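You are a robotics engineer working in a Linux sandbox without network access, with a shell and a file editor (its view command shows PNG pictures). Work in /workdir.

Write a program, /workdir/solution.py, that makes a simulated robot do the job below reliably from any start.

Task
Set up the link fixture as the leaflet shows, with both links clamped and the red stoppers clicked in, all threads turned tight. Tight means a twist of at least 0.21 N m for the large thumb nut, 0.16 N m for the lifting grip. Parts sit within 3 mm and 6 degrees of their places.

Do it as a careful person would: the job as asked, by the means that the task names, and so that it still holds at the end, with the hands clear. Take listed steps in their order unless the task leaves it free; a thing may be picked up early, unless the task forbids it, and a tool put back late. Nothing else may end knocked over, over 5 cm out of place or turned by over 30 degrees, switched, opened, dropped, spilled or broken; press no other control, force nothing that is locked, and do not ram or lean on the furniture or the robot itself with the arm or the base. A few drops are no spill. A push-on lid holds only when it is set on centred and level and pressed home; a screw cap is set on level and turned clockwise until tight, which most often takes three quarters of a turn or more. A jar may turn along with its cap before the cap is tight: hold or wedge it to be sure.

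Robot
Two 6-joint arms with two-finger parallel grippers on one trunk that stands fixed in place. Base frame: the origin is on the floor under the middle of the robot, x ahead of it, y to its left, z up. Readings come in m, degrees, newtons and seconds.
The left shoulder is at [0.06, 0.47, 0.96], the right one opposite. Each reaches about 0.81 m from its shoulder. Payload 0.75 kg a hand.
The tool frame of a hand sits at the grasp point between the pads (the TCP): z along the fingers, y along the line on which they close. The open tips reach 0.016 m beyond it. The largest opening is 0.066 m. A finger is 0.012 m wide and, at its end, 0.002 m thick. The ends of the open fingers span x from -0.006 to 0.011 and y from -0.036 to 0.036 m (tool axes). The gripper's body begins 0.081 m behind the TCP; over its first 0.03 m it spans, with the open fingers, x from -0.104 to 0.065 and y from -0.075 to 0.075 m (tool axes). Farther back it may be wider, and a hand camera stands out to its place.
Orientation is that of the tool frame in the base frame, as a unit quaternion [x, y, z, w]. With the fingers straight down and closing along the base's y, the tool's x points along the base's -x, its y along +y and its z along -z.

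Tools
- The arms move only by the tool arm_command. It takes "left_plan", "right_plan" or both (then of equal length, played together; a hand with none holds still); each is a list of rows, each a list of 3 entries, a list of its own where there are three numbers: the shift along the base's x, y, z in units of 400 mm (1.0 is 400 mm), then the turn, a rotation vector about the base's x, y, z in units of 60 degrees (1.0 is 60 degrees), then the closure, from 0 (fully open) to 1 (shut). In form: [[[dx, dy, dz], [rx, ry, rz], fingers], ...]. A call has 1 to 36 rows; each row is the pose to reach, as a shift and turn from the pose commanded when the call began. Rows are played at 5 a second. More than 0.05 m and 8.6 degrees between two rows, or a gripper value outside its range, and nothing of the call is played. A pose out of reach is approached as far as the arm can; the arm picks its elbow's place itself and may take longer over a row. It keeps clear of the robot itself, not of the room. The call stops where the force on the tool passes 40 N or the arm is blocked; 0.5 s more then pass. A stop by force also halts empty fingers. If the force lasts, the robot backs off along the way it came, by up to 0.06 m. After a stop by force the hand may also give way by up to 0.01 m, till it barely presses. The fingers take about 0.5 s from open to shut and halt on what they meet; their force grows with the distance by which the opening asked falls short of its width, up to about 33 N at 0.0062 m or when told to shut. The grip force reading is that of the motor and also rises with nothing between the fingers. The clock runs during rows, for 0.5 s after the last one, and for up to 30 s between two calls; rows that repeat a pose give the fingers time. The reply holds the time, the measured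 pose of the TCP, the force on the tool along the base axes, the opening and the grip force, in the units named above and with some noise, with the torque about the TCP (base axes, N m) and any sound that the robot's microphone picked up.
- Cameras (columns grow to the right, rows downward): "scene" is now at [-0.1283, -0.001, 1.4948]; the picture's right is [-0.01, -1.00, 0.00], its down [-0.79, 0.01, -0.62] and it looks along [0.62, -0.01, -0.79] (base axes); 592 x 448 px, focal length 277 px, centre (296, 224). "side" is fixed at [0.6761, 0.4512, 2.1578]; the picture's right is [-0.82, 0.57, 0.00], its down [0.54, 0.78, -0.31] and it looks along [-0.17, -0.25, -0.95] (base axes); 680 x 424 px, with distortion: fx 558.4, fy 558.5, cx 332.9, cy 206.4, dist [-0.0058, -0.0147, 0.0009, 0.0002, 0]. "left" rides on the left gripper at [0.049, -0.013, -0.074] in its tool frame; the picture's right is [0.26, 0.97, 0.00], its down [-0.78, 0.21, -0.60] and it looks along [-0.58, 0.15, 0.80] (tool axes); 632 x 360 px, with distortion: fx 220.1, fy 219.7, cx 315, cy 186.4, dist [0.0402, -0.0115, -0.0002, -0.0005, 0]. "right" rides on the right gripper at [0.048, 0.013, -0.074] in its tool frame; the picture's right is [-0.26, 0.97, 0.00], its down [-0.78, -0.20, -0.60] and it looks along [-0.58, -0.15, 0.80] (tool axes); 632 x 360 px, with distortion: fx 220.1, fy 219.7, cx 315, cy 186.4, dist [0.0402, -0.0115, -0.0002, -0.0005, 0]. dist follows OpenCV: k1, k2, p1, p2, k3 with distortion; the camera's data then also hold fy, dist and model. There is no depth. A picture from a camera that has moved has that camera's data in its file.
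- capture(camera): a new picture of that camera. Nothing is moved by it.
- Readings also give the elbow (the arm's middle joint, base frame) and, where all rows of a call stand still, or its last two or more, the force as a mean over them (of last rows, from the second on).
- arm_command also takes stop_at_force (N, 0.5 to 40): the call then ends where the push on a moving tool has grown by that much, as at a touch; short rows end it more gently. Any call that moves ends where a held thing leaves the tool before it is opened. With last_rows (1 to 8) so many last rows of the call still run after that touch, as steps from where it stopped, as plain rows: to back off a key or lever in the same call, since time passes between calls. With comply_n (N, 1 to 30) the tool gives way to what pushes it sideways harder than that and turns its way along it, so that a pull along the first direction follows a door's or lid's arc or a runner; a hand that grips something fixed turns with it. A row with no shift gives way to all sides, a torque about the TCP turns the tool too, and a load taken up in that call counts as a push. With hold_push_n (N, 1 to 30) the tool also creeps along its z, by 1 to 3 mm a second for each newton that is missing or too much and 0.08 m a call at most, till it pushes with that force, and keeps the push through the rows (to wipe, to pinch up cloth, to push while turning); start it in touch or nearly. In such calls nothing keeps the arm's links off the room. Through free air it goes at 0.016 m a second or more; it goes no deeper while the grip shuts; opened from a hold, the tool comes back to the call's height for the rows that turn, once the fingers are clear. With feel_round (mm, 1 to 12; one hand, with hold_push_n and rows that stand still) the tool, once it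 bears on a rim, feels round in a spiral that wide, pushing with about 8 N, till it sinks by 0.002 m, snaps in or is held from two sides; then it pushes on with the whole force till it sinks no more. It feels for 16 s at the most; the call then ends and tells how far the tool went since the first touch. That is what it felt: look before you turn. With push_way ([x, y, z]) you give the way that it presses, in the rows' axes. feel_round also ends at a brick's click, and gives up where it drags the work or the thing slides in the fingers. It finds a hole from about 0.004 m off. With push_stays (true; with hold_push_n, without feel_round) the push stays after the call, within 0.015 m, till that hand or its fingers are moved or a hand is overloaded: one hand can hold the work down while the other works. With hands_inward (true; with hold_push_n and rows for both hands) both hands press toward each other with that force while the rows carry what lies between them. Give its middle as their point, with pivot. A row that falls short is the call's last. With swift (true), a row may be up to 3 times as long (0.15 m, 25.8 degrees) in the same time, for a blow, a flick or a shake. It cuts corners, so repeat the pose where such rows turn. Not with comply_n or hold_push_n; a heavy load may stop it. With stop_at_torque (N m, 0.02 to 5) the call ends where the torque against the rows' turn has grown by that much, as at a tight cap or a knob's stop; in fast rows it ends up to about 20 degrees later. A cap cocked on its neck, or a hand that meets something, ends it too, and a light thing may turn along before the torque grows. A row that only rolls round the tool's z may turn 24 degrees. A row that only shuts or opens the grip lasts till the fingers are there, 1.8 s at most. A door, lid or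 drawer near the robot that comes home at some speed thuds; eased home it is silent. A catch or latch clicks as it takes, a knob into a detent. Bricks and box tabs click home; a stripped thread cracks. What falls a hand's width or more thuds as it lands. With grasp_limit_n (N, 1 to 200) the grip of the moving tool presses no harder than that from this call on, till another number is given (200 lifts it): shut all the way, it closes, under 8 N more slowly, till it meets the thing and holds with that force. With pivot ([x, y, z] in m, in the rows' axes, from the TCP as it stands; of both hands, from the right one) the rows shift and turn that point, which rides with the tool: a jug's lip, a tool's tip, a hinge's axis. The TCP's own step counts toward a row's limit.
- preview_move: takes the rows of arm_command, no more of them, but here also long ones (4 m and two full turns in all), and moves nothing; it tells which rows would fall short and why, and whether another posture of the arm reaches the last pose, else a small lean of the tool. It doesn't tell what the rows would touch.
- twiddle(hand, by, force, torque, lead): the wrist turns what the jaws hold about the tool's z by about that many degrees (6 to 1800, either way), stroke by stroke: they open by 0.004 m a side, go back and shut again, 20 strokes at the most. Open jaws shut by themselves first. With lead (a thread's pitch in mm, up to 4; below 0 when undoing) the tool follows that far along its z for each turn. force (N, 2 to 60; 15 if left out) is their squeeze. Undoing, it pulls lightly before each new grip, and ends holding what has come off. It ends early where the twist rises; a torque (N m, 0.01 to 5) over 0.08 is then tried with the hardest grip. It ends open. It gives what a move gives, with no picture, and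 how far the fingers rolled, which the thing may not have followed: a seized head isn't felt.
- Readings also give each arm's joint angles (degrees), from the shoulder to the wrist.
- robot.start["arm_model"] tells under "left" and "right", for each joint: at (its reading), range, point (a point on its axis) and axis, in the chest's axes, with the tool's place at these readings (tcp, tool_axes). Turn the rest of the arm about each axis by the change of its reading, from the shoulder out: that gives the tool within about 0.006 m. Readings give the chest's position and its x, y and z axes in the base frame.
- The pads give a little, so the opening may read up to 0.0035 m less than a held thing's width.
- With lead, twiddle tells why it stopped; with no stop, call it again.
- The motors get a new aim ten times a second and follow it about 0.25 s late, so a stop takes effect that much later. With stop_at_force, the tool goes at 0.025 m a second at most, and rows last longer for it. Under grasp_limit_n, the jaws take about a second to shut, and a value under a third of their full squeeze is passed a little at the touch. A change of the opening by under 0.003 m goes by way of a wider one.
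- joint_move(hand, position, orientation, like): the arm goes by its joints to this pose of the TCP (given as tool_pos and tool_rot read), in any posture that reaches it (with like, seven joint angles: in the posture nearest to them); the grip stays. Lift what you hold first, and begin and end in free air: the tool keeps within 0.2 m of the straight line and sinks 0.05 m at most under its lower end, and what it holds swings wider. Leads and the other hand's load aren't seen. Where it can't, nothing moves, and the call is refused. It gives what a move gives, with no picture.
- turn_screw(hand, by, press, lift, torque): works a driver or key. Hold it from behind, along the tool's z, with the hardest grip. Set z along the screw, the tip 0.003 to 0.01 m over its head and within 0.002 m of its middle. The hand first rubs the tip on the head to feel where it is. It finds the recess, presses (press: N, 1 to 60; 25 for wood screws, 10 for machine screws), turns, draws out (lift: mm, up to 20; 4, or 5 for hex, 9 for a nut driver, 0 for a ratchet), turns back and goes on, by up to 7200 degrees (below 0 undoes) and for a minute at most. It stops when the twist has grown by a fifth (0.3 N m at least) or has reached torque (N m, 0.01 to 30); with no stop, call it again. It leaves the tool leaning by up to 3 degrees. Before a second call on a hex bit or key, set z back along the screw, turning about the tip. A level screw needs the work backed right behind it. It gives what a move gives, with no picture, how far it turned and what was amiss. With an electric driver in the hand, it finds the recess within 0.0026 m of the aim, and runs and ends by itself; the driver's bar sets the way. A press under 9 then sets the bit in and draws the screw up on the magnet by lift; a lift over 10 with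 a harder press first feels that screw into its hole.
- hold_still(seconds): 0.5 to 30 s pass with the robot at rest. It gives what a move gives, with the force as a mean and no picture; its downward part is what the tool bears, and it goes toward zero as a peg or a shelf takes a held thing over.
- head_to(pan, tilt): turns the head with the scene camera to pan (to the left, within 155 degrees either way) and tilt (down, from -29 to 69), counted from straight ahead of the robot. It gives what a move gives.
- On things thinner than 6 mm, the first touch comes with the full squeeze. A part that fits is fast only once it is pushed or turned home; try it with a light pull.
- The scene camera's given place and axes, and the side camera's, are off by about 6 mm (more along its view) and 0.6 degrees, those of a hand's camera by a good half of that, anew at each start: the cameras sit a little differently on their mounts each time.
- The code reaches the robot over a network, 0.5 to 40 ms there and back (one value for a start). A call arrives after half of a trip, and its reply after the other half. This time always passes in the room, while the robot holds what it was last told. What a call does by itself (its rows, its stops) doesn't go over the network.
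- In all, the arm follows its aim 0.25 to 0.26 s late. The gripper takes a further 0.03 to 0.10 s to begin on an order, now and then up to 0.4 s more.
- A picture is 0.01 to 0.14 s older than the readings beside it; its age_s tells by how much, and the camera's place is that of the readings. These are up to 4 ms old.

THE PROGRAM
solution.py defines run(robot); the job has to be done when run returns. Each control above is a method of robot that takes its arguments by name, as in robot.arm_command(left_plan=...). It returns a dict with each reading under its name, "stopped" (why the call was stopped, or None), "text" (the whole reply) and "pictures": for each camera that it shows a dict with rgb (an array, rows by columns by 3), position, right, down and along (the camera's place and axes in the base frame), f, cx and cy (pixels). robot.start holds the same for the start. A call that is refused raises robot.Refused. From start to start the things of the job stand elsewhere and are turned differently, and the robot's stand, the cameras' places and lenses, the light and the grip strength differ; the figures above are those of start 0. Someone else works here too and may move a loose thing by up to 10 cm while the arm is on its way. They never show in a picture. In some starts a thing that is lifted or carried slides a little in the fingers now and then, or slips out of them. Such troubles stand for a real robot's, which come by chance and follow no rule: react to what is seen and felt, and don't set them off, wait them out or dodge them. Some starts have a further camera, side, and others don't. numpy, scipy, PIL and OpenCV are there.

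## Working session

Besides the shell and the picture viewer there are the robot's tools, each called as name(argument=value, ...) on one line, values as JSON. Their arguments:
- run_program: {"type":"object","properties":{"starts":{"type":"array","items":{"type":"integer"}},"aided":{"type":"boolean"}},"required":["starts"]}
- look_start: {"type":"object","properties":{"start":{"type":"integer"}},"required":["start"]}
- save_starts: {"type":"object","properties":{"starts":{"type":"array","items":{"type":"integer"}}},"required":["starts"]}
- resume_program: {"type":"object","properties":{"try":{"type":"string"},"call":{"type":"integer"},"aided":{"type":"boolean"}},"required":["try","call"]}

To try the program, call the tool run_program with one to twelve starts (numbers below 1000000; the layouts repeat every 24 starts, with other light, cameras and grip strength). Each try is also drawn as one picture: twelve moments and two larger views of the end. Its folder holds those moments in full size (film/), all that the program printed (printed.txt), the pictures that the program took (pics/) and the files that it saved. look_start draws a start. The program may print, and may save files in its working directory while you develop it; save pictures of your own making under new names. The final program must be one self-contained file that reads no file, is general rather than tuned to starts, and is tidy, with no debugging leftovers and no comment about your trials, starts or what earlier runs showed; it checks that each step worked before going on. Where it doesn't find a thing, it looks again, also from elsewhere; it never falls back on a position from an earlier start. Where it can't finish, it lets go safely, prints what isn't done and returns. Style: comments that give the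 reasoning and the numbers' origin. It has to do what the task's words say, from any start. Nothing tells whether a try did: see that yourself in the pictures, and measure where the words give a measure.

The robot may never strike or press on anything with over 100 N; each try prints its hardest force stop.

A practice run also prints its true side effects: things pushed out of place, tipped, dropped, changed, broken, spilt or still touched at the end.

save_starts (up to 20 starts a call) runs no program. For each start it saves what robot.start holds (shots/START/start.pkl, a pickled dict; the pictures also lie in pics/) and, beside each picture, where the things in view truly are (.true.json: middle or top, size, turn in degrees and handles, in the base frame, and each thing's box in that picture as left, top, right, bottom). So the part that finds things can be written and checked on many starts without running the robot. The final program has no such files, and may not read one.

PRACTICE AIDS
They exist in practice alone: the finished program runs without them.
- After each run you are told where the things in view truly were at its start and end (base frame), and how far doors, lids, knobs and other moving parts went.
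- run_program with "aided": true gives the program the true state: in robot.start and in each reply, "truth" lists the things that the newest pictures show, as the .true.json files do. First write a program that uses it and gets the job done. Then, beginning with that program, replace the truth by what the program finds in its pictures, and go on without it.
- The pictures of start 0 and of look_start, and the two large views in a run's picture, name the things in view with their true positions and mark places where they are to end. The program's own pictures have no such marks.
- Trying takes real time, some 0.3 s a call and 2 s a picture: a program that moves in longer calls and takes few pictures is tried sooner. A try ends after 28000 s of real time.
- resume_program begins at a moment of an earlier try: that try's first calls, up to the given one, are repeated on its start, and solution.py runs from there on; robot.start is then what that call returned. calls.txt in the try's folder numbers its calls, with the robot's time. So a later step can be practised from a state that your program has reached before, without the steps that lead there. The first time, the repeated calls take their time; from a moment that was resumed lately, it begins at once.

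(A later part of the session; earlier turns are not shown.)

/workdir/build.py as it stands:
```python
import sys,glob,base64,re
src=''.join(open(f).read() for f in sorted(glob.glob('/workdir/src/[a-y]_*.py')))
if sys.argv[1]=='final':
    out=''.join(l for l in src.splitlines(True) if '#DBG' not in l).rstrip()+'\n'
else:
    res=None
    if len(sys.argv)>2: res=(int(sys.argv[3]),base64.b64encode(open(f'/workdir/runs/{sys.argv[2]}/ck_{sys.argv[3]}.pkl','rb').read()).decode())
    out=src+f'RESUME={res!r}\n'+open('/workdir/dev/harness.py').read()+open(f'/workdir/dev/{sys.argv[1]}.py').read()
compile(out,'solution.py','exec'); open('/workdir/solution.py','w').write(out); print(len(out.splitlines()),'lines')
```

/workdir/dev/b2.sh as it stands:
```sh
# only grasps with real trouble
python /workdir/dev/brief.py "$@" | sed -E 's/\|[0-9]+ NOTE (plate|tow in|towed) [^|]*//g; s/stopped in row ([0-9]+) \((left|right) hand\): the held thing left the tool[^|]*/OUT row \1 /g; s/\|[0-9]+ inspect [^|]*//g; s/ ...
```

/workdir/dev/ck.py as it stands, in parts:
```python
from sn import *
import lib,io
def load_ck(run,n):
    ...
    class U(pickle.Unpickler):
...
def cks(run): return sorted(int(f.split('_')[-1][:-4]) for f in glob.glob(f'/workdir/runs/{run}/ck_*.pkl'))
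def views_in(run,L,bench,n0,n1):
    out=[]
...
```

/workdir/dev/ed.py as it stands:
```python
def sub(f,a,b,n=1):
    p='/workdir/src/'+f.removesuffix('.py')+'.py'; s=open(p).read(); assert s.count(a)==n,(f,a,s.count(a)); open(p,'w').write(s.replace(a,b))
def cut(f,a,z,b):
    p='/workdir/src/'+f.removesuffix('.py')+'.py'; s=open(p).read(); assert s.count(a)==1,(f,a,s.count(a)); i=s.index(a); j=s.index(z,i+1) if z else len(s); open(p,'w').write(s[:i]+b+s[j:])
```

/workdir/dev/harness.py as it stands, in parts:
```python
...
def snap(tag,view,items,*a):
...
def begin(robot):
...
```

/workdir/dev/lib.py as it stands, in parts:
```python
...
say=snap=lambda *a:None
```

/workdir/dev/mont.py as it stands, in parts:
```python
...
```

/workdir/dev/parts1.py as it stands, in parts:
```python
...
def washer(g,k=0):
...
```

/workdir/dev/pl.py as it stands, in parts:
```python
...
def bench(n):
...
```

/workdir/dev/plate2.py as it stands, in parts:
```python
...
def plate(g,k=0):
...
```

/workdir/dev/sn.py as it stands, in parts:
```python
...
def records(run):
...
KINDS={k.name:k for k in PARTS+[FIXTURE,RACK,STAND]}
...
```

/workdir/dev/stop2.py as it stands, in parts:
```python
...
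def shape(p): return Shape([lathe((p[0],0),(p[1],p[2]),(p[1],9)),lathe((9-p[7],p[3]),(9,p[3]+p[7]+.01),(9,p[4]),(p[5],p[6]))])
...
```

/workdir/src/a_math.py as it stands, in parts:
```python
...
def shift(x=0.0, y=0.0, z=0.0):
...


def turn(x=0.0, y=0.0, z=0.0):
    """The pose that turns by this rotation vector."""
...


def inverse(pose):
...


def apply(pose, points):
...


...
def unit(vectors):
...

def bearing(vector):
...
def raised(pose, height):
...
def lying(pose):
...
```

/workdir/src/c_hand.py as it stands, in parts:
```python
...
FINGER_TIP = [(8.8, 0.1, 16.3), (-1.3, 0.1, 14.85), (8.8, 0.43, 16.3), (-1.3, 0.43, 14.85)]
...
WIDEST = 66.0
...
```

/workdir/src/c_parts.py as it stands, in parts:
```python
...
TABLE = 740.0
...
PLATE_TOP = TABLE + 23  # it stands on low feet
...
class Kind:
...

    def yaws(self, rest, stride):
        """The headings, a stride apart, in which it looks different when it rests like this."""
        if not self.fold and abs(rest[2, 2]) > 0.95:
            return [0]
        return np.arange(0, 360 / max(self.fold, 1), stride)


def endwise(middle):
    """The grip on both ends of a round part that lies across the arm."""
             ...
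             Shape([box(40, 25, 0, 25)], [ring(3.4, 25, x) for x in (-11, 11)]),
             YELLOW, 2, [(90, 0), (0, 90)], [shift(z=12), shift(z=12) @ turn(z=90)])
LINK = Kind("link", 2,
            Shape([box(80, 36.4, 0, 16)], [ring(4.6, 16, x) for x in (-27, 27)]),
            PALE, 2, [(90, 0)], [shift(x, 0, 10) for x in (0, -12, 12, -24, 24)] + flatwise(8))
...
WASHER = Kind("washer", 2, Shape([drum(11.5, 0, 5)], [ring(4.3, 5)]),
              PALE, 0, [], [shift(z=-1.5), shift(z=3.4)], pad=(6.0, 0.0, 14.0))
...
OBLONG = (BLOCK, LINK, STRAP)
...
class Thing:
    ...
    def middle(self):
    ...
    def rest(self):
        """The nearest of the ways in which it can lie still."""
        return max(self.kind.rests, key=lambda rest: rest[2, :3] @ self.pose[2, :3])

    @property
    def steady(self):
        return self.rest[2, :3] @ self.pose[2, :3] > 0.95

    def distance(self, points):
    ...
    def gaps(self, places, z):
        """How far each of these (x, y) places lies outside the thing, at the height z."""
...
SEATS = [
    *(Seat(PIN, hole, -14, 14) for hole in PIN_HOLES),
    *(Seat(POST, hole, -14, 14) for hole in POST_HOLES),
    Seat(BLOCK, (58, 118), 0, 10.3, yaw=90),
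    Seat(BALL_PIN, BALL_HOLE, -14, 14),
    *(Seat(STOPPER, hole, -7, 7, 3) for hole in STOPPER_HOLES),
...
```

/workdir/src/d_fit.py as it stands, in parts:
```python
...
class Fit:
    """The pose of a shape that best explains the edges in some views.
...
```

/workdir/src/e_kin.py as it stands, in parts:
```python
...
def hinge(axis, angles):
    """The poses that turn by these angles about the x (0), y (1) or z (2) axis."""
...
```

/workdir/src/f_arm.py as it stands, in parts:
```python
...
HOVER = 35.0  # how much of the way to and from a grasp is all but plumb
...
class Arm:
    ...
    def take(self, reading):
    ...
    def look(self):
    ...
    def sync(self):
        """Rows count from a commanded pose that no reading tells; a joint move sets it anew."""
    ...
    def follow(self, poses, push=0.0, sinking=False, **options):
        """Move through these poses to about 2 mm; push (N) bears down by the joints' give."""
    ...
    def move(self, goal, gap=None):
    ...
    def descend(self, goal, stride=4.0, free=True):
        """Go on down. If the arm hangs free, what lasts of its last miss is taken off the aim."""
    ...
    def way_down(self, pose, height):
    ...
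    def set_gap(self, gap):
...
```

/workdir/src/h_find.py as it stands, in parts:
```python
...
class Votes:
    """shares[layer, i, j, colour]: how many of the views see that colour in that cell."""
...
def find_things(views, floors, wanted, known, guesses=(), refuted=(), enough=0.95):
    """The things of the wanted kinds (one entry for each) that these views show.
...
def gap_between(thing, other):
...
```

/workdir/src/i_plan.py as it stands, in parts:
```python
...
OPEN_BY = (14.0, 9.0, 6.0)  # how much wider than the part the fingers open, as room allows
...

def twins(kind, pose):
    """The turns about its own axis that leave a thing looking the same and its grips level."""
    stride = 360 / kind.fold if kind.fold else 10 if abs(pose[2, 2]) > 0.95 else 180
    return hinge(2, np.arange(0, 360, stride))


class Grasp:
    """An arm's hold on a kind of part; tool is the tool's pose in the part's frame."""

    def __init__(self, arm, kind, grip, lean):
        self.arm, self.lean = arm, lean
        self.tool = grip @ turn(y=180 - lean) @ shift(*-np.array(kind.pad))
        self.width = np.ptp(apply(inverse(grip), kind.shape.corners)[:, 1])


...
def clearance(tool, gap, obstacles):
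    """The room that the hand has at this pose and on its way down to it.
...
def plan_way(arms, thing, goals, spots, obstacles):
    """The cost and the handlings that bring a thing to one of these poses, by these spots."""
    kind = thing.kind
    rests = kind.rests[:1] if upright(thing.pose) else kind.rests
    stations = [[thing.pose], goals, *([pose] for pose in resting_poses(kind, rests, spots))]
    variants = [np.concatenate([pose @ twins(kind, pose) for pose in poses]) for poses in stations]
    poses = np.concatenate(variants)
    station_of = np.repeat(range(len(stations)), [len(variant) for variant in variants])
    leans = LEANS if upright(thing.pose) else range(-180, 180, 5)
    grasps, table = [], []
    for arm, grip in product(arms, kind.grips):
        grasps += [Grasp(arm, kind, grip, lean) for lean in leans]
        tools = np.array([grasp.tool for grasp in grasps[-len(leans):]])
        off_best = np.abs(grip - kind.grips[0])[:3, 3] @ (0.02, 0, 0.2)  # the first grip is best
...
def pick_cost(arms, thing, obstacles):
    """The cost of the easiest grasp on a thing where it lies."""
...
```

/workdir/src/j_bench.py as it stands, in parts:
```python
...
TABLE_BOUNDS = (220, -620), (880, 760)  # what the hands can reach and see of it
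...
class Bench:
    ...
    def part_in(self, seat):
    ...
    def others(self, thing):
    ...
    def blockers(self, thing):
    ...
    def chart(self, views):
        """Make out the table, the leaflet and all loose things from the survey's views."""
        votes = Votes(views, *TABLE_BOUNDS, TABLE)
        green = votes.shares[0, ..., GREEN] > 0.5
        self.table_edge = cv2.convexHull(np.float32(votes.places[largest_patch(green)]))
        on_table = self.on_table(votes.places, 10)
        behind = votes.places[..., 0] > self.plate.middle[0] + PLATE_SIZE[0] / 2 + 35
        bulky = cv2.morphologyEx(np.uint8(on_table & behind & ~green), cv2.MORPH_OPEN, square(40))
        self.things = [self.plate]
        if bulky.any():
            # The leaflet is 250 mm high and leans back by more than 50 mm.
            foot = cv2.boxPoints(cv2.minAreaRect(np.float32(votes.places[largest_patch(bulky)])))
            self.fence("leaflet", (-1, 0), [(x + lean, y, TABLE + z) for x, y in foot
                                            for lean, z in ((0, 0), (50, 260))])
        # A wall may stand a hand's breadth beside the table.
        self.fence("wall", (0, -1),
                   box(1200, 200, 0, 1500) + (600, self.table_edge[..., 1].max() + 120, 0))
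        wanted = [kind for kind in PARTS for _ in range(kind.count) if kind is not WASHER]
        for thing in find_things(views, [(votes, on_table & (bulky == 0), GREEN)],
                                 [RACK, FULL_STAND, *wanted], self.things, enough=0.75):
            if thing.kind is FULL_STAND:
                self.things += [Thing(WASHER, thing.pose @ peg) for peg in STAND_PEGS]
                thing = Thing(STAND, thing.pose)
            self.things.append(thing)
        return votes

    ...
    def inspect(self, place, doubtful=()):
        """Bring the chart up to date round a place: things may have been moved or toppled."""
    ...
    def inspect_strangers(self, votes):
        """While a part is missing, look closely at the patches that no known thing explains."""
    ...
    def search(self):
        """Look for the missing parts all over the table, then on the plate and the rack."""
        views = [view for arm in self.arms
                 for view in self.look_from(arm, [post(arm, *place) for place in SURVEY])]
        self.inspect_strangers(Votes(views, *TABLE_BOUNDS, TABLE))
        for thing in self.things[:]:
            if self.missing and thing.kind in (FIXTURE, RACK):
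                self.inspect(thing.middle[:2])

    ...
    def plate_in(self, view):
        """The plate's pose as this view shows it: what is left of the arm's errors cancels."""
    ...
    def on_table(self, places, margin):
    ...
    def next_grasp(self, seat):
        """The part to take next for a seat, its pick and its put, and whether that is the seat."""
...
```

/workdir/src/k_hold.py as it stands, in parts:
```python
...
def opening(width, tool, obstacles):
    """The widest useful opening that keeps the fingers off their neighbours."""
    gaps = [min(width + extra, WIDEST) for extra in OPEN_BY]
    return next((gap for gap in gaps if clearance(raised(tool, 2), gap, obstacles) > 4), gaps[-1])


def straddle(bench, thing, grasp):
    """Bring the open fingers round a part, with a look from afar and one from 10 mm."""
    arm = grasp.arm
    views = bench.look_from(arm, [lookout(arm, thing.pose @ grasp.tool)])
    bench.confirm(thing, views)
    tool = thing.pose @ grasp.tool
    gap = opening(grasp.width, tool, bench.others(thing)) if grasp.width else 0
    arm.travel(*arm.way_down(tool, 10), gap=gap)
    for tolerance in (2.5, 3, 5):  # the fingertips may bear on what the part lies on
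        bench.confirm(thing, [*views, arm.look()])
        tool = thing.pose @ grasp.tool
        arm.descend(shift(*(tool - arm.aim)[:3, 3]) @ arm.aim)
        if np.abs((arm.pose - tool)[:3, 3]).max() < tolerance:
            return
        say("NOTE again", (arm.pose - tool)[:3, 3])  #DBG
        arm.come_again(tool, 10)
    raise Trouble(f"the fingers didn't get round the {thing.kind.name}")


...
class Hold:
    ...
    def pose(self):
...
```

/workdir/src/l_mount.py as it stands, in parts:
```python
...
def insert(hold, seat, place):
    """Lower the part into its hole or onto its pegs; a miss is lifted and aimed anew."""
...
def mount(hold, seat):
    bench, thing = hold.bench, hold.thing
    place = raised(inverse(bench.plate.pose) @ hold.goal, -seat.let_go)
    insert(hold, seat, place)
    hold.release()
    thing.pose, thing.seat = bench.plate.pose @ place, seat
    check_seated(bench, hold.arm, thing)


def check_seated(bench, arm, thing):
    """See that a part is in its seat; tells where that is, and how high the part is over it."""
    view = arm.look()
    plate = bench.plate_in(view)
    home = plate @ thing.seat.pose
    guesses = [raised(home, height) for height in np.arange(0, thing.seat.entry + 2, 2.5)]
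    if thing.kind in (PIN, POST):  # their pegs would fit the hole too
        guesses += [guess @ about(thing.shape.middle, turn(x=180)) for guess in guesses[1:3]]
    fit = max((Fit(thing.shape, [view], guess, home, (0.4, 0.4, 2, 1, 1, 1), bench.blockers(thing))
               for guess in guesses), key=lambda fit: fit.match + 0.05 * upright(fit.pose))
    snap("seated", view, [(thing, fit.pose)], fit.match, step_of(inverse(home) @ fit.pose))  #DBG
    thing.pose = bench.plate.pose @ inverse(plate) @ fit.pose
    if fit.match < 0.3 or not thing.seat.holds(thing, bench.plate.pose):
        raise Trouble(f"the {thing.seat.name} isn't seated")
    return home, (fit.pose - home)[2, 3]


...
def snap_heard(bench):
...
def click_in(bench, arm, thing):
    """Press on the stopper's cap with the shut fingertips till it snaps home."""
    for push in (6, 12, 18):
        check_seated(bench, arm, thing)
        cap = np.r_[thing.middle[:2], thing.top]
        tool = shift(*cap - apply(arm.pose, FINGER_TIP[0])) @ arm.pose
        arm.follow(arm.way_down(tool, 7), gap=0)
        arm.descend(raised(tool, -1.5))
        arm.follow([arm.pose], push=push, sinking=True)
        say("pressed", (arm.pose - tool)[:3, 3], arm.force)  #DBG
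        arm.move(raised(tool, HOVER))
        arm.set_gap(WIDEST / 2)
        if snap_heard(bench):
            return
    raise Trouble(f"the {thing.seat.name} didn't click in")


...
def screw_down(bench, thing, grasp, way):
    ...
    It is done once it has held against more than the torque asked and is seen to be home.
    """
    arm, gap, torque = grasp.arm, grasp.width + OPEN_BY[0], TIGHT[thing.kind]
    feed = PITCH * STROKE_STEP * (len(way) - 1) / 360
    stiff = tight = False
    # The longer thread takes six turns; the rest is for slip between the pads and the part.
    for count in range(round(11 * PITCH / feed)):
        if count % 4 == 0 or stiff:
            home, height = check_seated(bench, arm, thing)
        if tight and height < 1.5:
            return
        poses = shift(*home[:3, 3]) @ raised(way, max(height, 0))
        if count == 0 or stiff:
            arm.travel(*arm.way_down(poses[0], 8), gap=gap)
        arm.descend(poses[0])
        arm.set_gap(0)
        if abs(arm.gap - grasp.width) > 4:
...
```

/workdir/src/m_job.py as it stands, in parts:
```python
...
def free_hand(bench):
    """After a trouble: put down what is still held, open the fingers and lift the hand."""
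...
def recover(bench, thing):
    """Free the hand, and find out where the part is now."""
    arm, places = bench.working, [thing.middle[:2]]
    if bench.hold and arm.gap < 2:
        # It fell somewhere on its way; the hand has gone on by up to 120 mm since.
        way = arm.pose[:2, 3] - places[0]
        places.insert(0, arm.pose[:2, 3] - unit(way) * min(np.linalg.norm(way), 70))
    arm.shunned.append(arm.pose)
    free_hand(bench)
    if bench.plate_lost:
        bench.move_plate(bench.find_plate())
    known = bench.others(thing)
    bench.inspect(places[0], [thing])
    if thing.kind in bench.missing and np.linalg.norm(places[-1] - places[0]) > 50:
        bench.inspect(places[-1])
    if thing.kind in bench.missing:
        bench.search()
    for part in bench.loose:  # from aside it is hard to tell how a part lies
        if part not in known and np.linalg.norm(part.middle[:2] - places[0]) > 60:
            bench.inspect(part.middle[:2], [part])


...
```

View /workdir/pics/a.png

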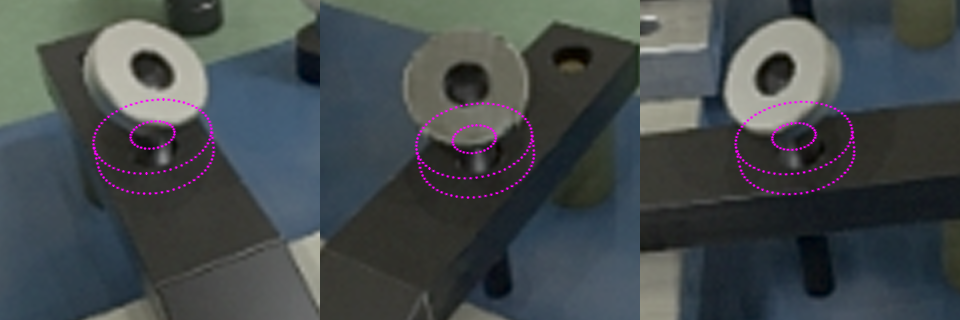

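```bash
cd /workdir; cat > /tmp/e4.py <<'EOF'
import sys; sys.path.insert(0,'/workdir/dev')
from ed import *
sub('c_parts','''             YELLOW, 2, [(90, 0), (0, 90)], [shift(z=12), shift(z=12) @ turn(z=90)])
''','''             YELLOW, 2, [(90, 0), (0, 90)],
             [shift(z=12), shift(z=12) @ turn(z=90), endwise(12.5)])
''')
sub('c_parts','''    def yaws(self, rest, stride):
''','''    def twins(self, pose):
        """The poses, turned about its own axis, in which it looks the same, with level grips."""
        stride = 360 / self.fold if self.fold else 10 if abs(pose[2, 2]) > 0.95 else 180
        return pose @ hinge(2, np.arange(0, 360, stride))

    def yaws(self, rest, stride):
''')
cut('i_plan','def twins(kind','class Grasp:','')
sub('i_plan','np.concatenate([pose @ twins(kind, pose) for pose in poses])','np.concatenate([kind.twins(pose) for pose in poses])')
sub('c_parts','''        return max(self.kind.rests, key=lambda rest: rest[2, :3] @ self.pose[2, :3])

    @property
    def steady(self):
        return self.rest[2, :3] @ self.pose[2, :3] > 0.95
''','''        return max(self.kind.rests, key=self.likeness)

    @property
    def steady(self):
        return self.likeness(self.rest) > 0.95

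    def likeness(self, rest):
        """The cosine of its tilt from a way of lying still."""
        return np.max(self.kind.twins(self.pose)[:, 2, :3] @ rest[2, :3])
''')
cut('k_hold','    gaps = [min(width + extra','def straddle','''    return max((min(width + extra, WIDEST) for extra in OPEN_BY),
               key=lambda gap: min(clearance(raised(tool, 2), gap, obstacles), 4) + gap / 10)


''')
cut('m_job','    arm, places = bench.working','    if bench.plate_lost:','''    arm = bench.working
    hand, fallen = arm.pose[:2, 3], bench.hold and arm.gap < 2
    arm.shunned.append(arm.pose)
    free_hand(bench)
    places = [thing.middle[:2]]
    if fallen:  # somewhere on its way; the hand has gone on by up to 120 mm since
        way = hand - places[0]
        places.insert(0, hand - unit(way) * min(np.linalg.norm(way), 70))
''')
sub('j_bench','''        self.inspect_strangers(Votes(views, *TABLE_BOUNDS, TABLE))
''','''        votes = Votes(views, *TABLE_BOUNDS, TABLE)
        for thing in find_things(views, [(votes, self.on_table(votes.places, 6), GREEN)],
                                 self.missing, self.things, refuted=self.refuted, enough=0.75):
            self.inspect(thing.middle[:2])
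        self.inspect_strangers(votes)
''')
sub('l_mount','''    check_seated(bench, hold.arm, thing)


def check_seated(bench, arm, thing):
    """See that a part is in its seat; tells where that is, and how high the part is over it."""
    view = arm.look()
''','''    view = hold.arm.look()
    if seat.kind is WASHER:
        view = uncock(bench, view, thing)
    check_seated(bench, view, thing)


def press(arm, point, push):
    """Bear on a point with the corner of the shut fingertips, and lift off again."""
    tool = shift(*point - apply(arm.pose, FINGER_TIP[0])) @ arm.pose
    arm.follow(arm.way_down(tool, 7), gap=0)
    arm.descend(raised(tool, -1.5))
    arm.follow([arm.pose], push=push, sinking=True)
    say("pressed", (arm.pose - tool)[:3, 3], arm.force)  #DBG
    arm.move(raised(tool, HOVER))
    arm.set_gap(WIDEST / 2)


def uncock(bench, view, washer):
    """A washer may jam aslant on its stud's tip; a tap on its high side frees it.

    Returns the last view of it.
    """
    for push in (3, 5, 7):
        home = bench.plate_in(view) @ washer.seat.pose
        guesses = [home] + [home @ shift(z=height) @ turn(z=way) @ turn(x=15)
                            for height, way in product((9, 12, 15, 18), range(0, 360, 90))]
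        fit = max((Fit(washer.shape, [view], guess, guess, (0.4, 0.4, 2, 8, 8, 1),
                       bench.blockers(washer)) for guess in guesses), key=lambda fit: fit.match)
        snap("cocked", view, [(washer, fit.pose)], fit.match, (fit.pose - home)[:3, 3], fit.pose[:3, 2])  #DBG
        if (fit.pose - home)[2, 3] < 4:
            break
        uphill = unit(fit.pose[2, :2])
        press(view.arm, apply(fit.pose, (*8 * uphill, 5)), push)  # midway across its face
        view = view.arm.look()
    return view


def check_seated(bench, view, thing):
    """See that a part is in its seat; tells where that is, and how high the part is over it."""
''')
cut('l_mount','        check_seated(bench, arm, thing)\n        cap =','        if snap_heard(bench):','''        check_seated(bench, arm.look(), thing)
        press(arm, np.r_[thing.middle[:2], thing.top], push)
''')
sub('l_mount','home, height = check_seated(bench, arm, thing)','home, height = check_seated(bench, arm.look(), thing)')
sub('l_mount','''"""Press on the stopper's cap with the shut fingertips till it snaps home."""''','''"""Press on the stopper's cap till it snaps home."""''')
EOF
python /tmp/e4.py; grep -n "twins" src/*.py dev/*.py | cut -c1-100; cat > /tmp/t6.py <<'EOF'
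import sys; sys.path.insert(0,'/workdir/dev')
from ck import *
import lib,re
class Stop(Exception): pass
def press(arm,point,push): print('   PRESS',point-home0[:3,3]); raise Stop
lib.press=press; lib.snap=lambda tag,v,it,*a: tag=='cocked' and print(run,n,'%.2f'%a[0],*a[1:])
for run in sys.argv[1:]:
    L=records(run)
    for s in L:
        if s.get('snap')=='seated' and s['items'][0][0]=='washer':
            n=s['n']; b=load_ck(run,max(c for c in cks(run) if c<n)); v=views_in(run,L,b,n,n)[0]
            seat=min((x for x in SEATS if x.kind is WASHER),key=lambda x:np.linalg.norm((b.plate.pose@x.pose-s['items'][0][1])[:2,3]))
            home0=b.plate.pose@seat.pose; t=Thing(WASHER,home0); t.seat=seat
            try: lib.uncock(b,v,t)
            except Stop: pass
EOF
OMP_NUM_THREADS=1 timeout 500 python /tmp/t6.py 028_start100 028_start96 028_start108 028_start109 028_start111 022_start41 022_start42 022_start55 022_start61 021_start26 021_start28 021_start33
```

```text
src/c_parts.py:58:    def twins(self, pose):
src/c_parts.py:172:        return np.max(self.kind.twins(self.pose)[:, 2, :3] @ rest[2, :3])
src/i_plan.py:106:    variants = [np.concatenate([kind.twins(pose) for pose in poses]) for poses in 
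dev/sh2.py:13:                    g=Grasp(a,t.kind,grip,lean*sg); T=t.pose@twins(t.kind,t.pose)@g.to
028_start100 422 0.96 [ 2.11  0.5  13.31] [-0.46 -0.26  0.85]
   PRESS [ 5.85  2.86 22.12]
028_start100 554 0.78 [0.25 0.06 4.34] [0.03 0.05 1.  ]
   PRESS [-3.67 -6.29 10.04]
028_start100 686 0.49 [-0.05 -0.67  6.18] [-0.05  0.08  1.  ]
   PRESS [ 3.62 -6.92 12.29]
028_start100 819 0.26 [0.08 0.3  7.36] [-0.01 -0.07  1.  ]
   PRESS [ 2.01  7.71 13.12]
028_start96 440 0.95 [ 0.34 -0.76  0.08] [-0.01 -0.01  1.  ]
028_start96 458 0.92 [-0.03 -0.27 -0.31] [-0.01 -0.01  1.  ]
028_start108 439 0.90 [-0.04 -0.46 -0.34] [-0.01 -0.01  1.  ]
028_start108 473 0.94 [-0.09  0.2  -0.15] [-0.04  0.03  1.  ]
028_start109 493 0.92 [ 0.02 -0.53 -0.07] [-0.02 -0.    1.  ]
028_start109 510 0.88 [-0.28 -0.33  0.03] [-0.02 -0.01  1.  ]
028_start111 428 0.91 [-0.14 -0.31 -0.27] [-0.02 -0.01  1.  ]
028_start111 445 0.88 [-0.2  -0.1  -0.12] [-0.02 -0.01  1.  ]
022_start41 441 0.93 [-0.27 -0.32 -0.09] [-0.03 -0.01  1.  ]
022_start41 459 0.83 [-0.25 -0.17 -0.12] [-0.02 -0.01  1.  ]
022_start42 450 0.90 [-0.21 -0.35  0.48] [-0.05 -0.04  1.  ]
022_start42 474 0.89 [-0.2  -0.33 -0.01] [-0.03 -0.02  1.  ]
022_start55 463 0.74 [-0.16 -0.18  0.41] [-0.02 -0.01  1.  ]
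022_start55 498 0.94 [-0.39 -0.16 -0.14] [-0.06 -0.01  1.  ]
022_start61 496 0.90 [-0.02 -0.11  0.36] [-0.01  0.    1.  ]
022_start61 513 0.87 [-0.15 -0.34 -0.08] [-0.01 -0.01  1.  ]
021_start26 456 0.86 [-0.51 -0.06  0.71] [-0.04 -0.01  1.  ]
021_start26 482 0.84 [-0.33 -0.3   0.1 ] [-0.02 -0.01  1.  ]
021_start28 456 0.68 [-0.05 -0.26  0.69] [-0.01 -0.    1.  ]
021_start28 475 0.89 [-0.49 -0.04  0.21] [-0.02 -0.01  1.  ]
021_start33 483 0.92 [ 0.   -0.43 -0.28] [-0.02 -0.01  1.  ]
021_start33 502 0.86 [ 0.21  0.29 -0.18] [-0.02 -0.01  1.  ]
```

```bash
cd /workdir; cat > dev/exp18.py <<'EOF'
def run(robot):
    bench=begin(robot); arm=bench.working=bench.arms[1]
    for a in bench.arms: a.take(robot.start); a.closure=1-a.gap/WIDEST; a.sync()
    seat=SEATS[14]; t=min((t for t in bench.loose if t.kind is WASHER),key=lambda t:np.linalg.norm(t.middle[:2]-(436,-210)))
    t.pose,t.seat=bench.plate.pose@seat.pose,seat
    try: check_seated(bench,uncock(bench,arm.look(),t),t)
    except Exception: say('CRASH',traceback.format_exc()[-600:])
EOF
python build.py exp18 028_start100 402; sed -n 419,424p runs/028_start100/calls.txt | cut -c1-120
cat > dev/audit.py <<'EOF'
# which fallen parts would be out of reach?
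from ck import *
import time,lib,collections
np.set_printoptions(precision=0,suppress=True)
rng=np.random.default_rng(int(sys.argv[1])); T=time.time()+float(sys.argv[2]); names=sys.argv[3].split(',') if len(sys.argv)>3 else None
runs=['028_start96','028_start108','028_start109','028_start111','022_start41','022_start42','022_start55','022_start61','021_start26','021_start28','021_start33']
while time.time()<T:
    run=rng.choice(runs); n=rng.choice(cks(run)); b=load_ck(run,n)
    for a in b.arms: a.shunned=[]
    seats=[s for s in SEATS if not b.part_in(s)]
    if not seats: continue
    seat=seats[0]; k=seat.kind
    if names and not any(x in k.name for x in names): continue
    parts=[t for t in b.loose if t.kind is k]
    if not parts: continue
    t=parts[rng.integers(len(parts))]
    for o in parts:
        if o is not t: o.seat=SEATS[-1] if seat is not SEATS[-1] else SEATS[0]
    goal=(b.plate.pose@seat.pose)[:2,3]; p=t.middle[:2]+(goal-t.middle[:2])*rng.uniform(0,0.9)+rng.normal(0,20,2)
    r=rng.integers(len(k.rests)) if k in OBLONG or len(k.rests)!=2 else 1
    z=PLATE_TOP if b.plate.gaps(p,PLATE_TOP-5)<0 else TABLE
    t.pose=shift(*p,z)@turn(z=rng.uniform(0,360))@k.rests[r]
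    if min(gap_between(Thing(k,raised(t.pose,0.5)),o) for o in b.others(t))<0 or not b.on_table(p,10): continue
    t0=time.time()
    try: b.next_grasp(seat); ok='ok'
    except Trouble: ok='FAIL'
    print(ok,k.name.replace(' ','_'),r,run,n,apply(inverse(b.plate.pose),t.middle),t.middle[:2],'%.0f'%bearing(t.pose[:3,2] if lying(t.pose) else t.pose[:3,0]),'pick %.1f'%pick_cost(b.arms,t,b.others(t)),'%.0fs'%(time.time()-t0),flush=True)
    if ok=='FAIL': pickle.dump((run,n,b.things.index(t),t.pose),open(f'/tmp/audit_{run}_{n}_{int(p[0])}.pkl','wb'))
EOF
cd dev; (OMP_NUM_THREADS=1 timeout 700 python audit.py 1 500 > /tmp/audit1.txt 2>&1 &)
```

```text
2383 lines
419 736.9 s arm_command
420 738.5 s arm_command
421 740.2 s arm_command
422 740.2 s capture
423 742.0 s arm_command
424 742.7 s joint_move
```

resume_program(try="028_start100", call=421)

```text
start 100: the program ran to its end; ended at 749 s after 9 calls; force stops 0; side effects: none; picture: runs/029_start100/film.png
truly, at the start (base frame, m): locating pin middle [0.354, 0.353, 0.758], turned 132.0 degrees; locating pin middle [0.347, 0.122, 0.758], turned 90.0 degrees; locating pin middle [0.622, 0.037, 0.758], turned -5.0 degrees; locating pin middle [0.36, 0.399, 0.758], turned -90.0 degrees; heel post middle [0.303, 0.168, 0.766], turned 3.0 degrees; heel post middle [0.352, 0.186, 0.766], turned -30.0 degrees; datum ball pin middle [0.624, 0.159, 0.765], turned -20.0 degrees; setting block middle [0.316, -0.228, 0.752], turned -121.0 degrees; milled link middle [0.384, 0.297, 0.748], turned 165.0 degrees; fixture strap middle [0.531, -0.252, 0.746], turned 49.0 degrees; thick washer middle [0.445, -0.207, 0.758], turned -90.0 degrees; milled link middle [0.5, 0.467, 0.748], turned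 50.0 degrees; fixture strap middle [0.721, -0.284, 0.746], turned -169.0 degrees; thick washer middle [0.445, -0.263, 0.758], turned -90.0 degrees; chip stopper middle [0.626, 0.33, 0.749], turned -94.0 degrees; chip stopper middle [0.657, 0.395, 0.749], turned -63.0 degrees
truly, at the end (base frame, m): locating pin middle [0.457, 0.045, 0.767], turned 116.0 degrees; locating pin middle [0.457, -0.005, 0.767], turned 92.0 degrees; locating pin middle [0.457, -0.059, 0.767], turned -14.0 degrees; locating pin middle [0.457, 0.099, 0.767], turned -121.0 degrees; heel post middle [0.538, -0.032, 0.775], turned -61.0 degrees; heel post middle [0.538, 0.072, 0.775], turned 21.0 degrees; datum ball pin middle [0.558, -0.102, 0.774], turned -81.0 degrees; setting block middle [0.558, 0.138, 0.775], turned -91.0 degrees; milled link middle [0.458, 0.072, 0.783], turned 90.0 degrees; fixture strap middle [0.499, -0.032, 0.797], turned -90.0 degrees; thick washer middle [0.499, -0.032, 0.806], turned -81.0 degrees; milled link middle [0.458, -0.032, 0.783], turned -90.0 degrees; fixture strap middle [0.5, 0.072, 0.797], turned -90.0 degrees; thick washer middle [0.445, -0.263, 0.758], turned -90.0 degrees; chip stopper middle [0.442, 0.147, 0.766], turned -118.0 degrees; chip stopper middle [0.442, -0.107, 0.766], turned -120.0 degrees
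```

```bash
cd /workdir; cut -c1-120 runs/029_start100/say.txt; awk '{c[$2" "$3]++; if($1=="FAIL")f[$2" "$3]++} END{for(k in c)print k,f[k]+0"/"c[k]}' /tmp/audit1.txt | sort | tr '\n' ';'; echo; grep FAIL /tmp/audit1.txt | cut -c1-120; tail -3 /tmp/audit1.txt
```

```text
0 0s /workdir/runs/029_start100
405 742s plate 0.79 [.07 .46 .34]
405 742s cocked 0.97 [2.0 .34 13.4] [-.45 -.27 .85]
407 745s miss [.40 .46 -.21] [.12 -.34 -.32] 1.30
408 746s pressed [.37 .15 -4.9] [-2.7 -2.0 2.7]
411 749s plate 0.81 [-.06 .22 .38]
411 749s cocked 0.95 [-.36 -.33 -.43] [-.02 -.02 1.0]
411 749s plate 0.81 [-.06 .22 .38]
411 749s seated 0.95 [-.50 -.43 -.28 .49 -.58 -.02]
datum_ball_pin 1 0/5;heel_post 1 1/6;lifting_grip 0 0/6;lifting_grip 1 0/3;lifting_grip 2 0/4;link 0 0/5;link 1 1/5;locating_pin 1 0/16;red_stopper 0 0/7;red_stopper 1 0/3;red_stopper 2 0/6;setting_block 0 0/1;setting_block 1 0/4;setting_block 2 0/3;strap 0 0/3;strap 1 0/6;strap 2 2/3;strap 3 0/4;thumb_nut 0 0/2;thumb_nut 1 0/4;thumb_nut 2 0/3;washer 0 2/6;
FAIL link 1 022_start61 317 [112. 128.  -5.] [675. 151.] -178 pick inf 1s
FAIL washer 0 022_start61 478 [-18. -70.   2.] [540. -45.] 141 pick inf 24s
FAIL heel_post 1 022_start61 180 [119.  75. -13.] [680.  97.] -75 pick inf 1s
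FAIL strap 2 028_start108 371 [ 109. -112.  -11.] [664. -39.] -179 pick inf 1s
FAIL washer 0 028_start108 439 [-27. -59.   2.] [527.  14.] -88 pick inf 26s
FAIL strap 2 022_start61 403 [ 163. -228.  -11.] [ 717. -206.] 70 pick inf 16s
FAIL strap 2 022_start61 403 [ 163. -228.  -11.] [ 717. -206.] 70 pick inf 16s
ok link 0 022_start55 304 [-147.  158.  -15.] [404. 298.] -142 pick 0.5 0s
ok strap 1 022_start55 371 [-112. -175.  -17.] [440. -34.] 157 pick 1.7 59s
```

```bash
cd /workdir; cat > /tmp/t7.py <<'EOF'
import glob,re,numpy as np
np.set_printoptions(precision=2,suppress=True)
R=[]
for f in glob.glob('/workdir/runs/02[1-8]*/say.txt'):
    prev=''
    for l in open(f):
        w=l.split(' ',2)
        if len(w)<3: continue
        t=w[2]
        if t.startswith('miss') and prev.startswith('refit'):
            a,b=[[float(x) for x in g.split()] for g in re.findall(r'\[(.*?)\]',t)]; R.append(a+b)
        prev=t
R=np.array(R); print(len(R),R.mean(0),R.std(0))
for lo,hi in ((0,1),(1,2),(2,3),(3,5)):
    s=R[(abs(R[:,4])>=lo)&(abs(R[:,4])<hi)]; m=s[:,1]*np.sign(s[:,4]); print(lo,hi,len(s),'%.2f %.2f'%(m.mean(),m.std()))
print(np.percentile(abs(R[:,1]),[50,90,99]),np.percentile(abs(R[:,0]),[50,90,99]))
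EOF
python /tmp/t7.py; cat > /tmp/t8.py <<'EOF'
import sys; sys.path.insert(0,'/workdir/dev')
from sn import *
import collections
C=collections.Counter(); out=[]
for d in sorted(glob.glob('/workdir/runs/02[128]*')):
    run=d.split('/')[-1]; L=records(run)
    for s in L:
        if s.get('snap')=='refit' and 5<s['gap']<60:
            k,p=s['items'][0]; pts=apply(inverse(s['tool'])@p,KINDS[k].shape.corners); 
            if pts[:,2].min()>28: continue
            play=(s['gap']-np.ptp(pts[:,1]))/2; side=s['gap']/2-abs(pts[:,1]).max(); C[round(play/2)*2]+=1; out.append((side,play,run,s['n'],k))
print(C); out.sort(); print(np.percentile([o[0] for o in out],[1,5,10,25,50]))
for o in out[:12]: print('%.1f %.1f'%o[:2],*o[2:])
EOF
OMP_NUM_THREADS=1 python /tmp/t8.py
```

```text
1043 [ 0.5   0.    1.15 -0.4   0.   -0.46] [1.12 0.61 3.42 0.43 1.09 0.44]
0 1 610 -0.15 0.55
1 2 364 -0.21 0.62
2 3 64 -0.03 0.67
3 5 5 0.47 1.21
[0.38 1.   1.76] [0.53 1.3  6.3 ]
Counter({6: 460, 8: 145, 4: 8, 2: 2})
[1.18 2.99 3.99 4.83 5.64]
-1.3 3.0 028_start105 394 red stopper
0.8 3.9 028_start109 345 link
0.9 4.2 022_start35 984 link
0.9 3.0 028_start105 397 red stopper
1.0 6.1 022_start41 404 strap
1.1 6.8 028_start98 179 setting block
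1.2 6.2 021_start26 363 strap
1.3 6.5 022_start27 265 link
1.5 6.8 022_start61 500 washer
1.6 6.4 022_start35 395 link
1.6 3.0 028_start105 241 setting block
1.7 6.8 021_start36 311 link
```

```bash
cd /workdir; cat > /tmp/e5.py <<'EOF'
import sys; sys.path.insert(0,'/workdir/dev')
from ed import *
sub('k_hold','''        arm.descend(shift(*(tool - arm.aim)[:3, 3]) @ arm.aim)
''','''        goal = shift(*(tool - arm.aim)[:3, 3]) @ arm.aim
        if gap and abs((inverse(goal) @ arm.pose)[1, 3]) > (gap - grasp.width) / 2 - 1.5:
            arm.descend(raised(goal, 9))  # centred first, or a finger would land on the part
            say("NOTE centred")  #DBG
        arm.descend(goal)
''')
EOF
python /tmp/e5.py; python build.py exp17
```

```text
2386 lines
```

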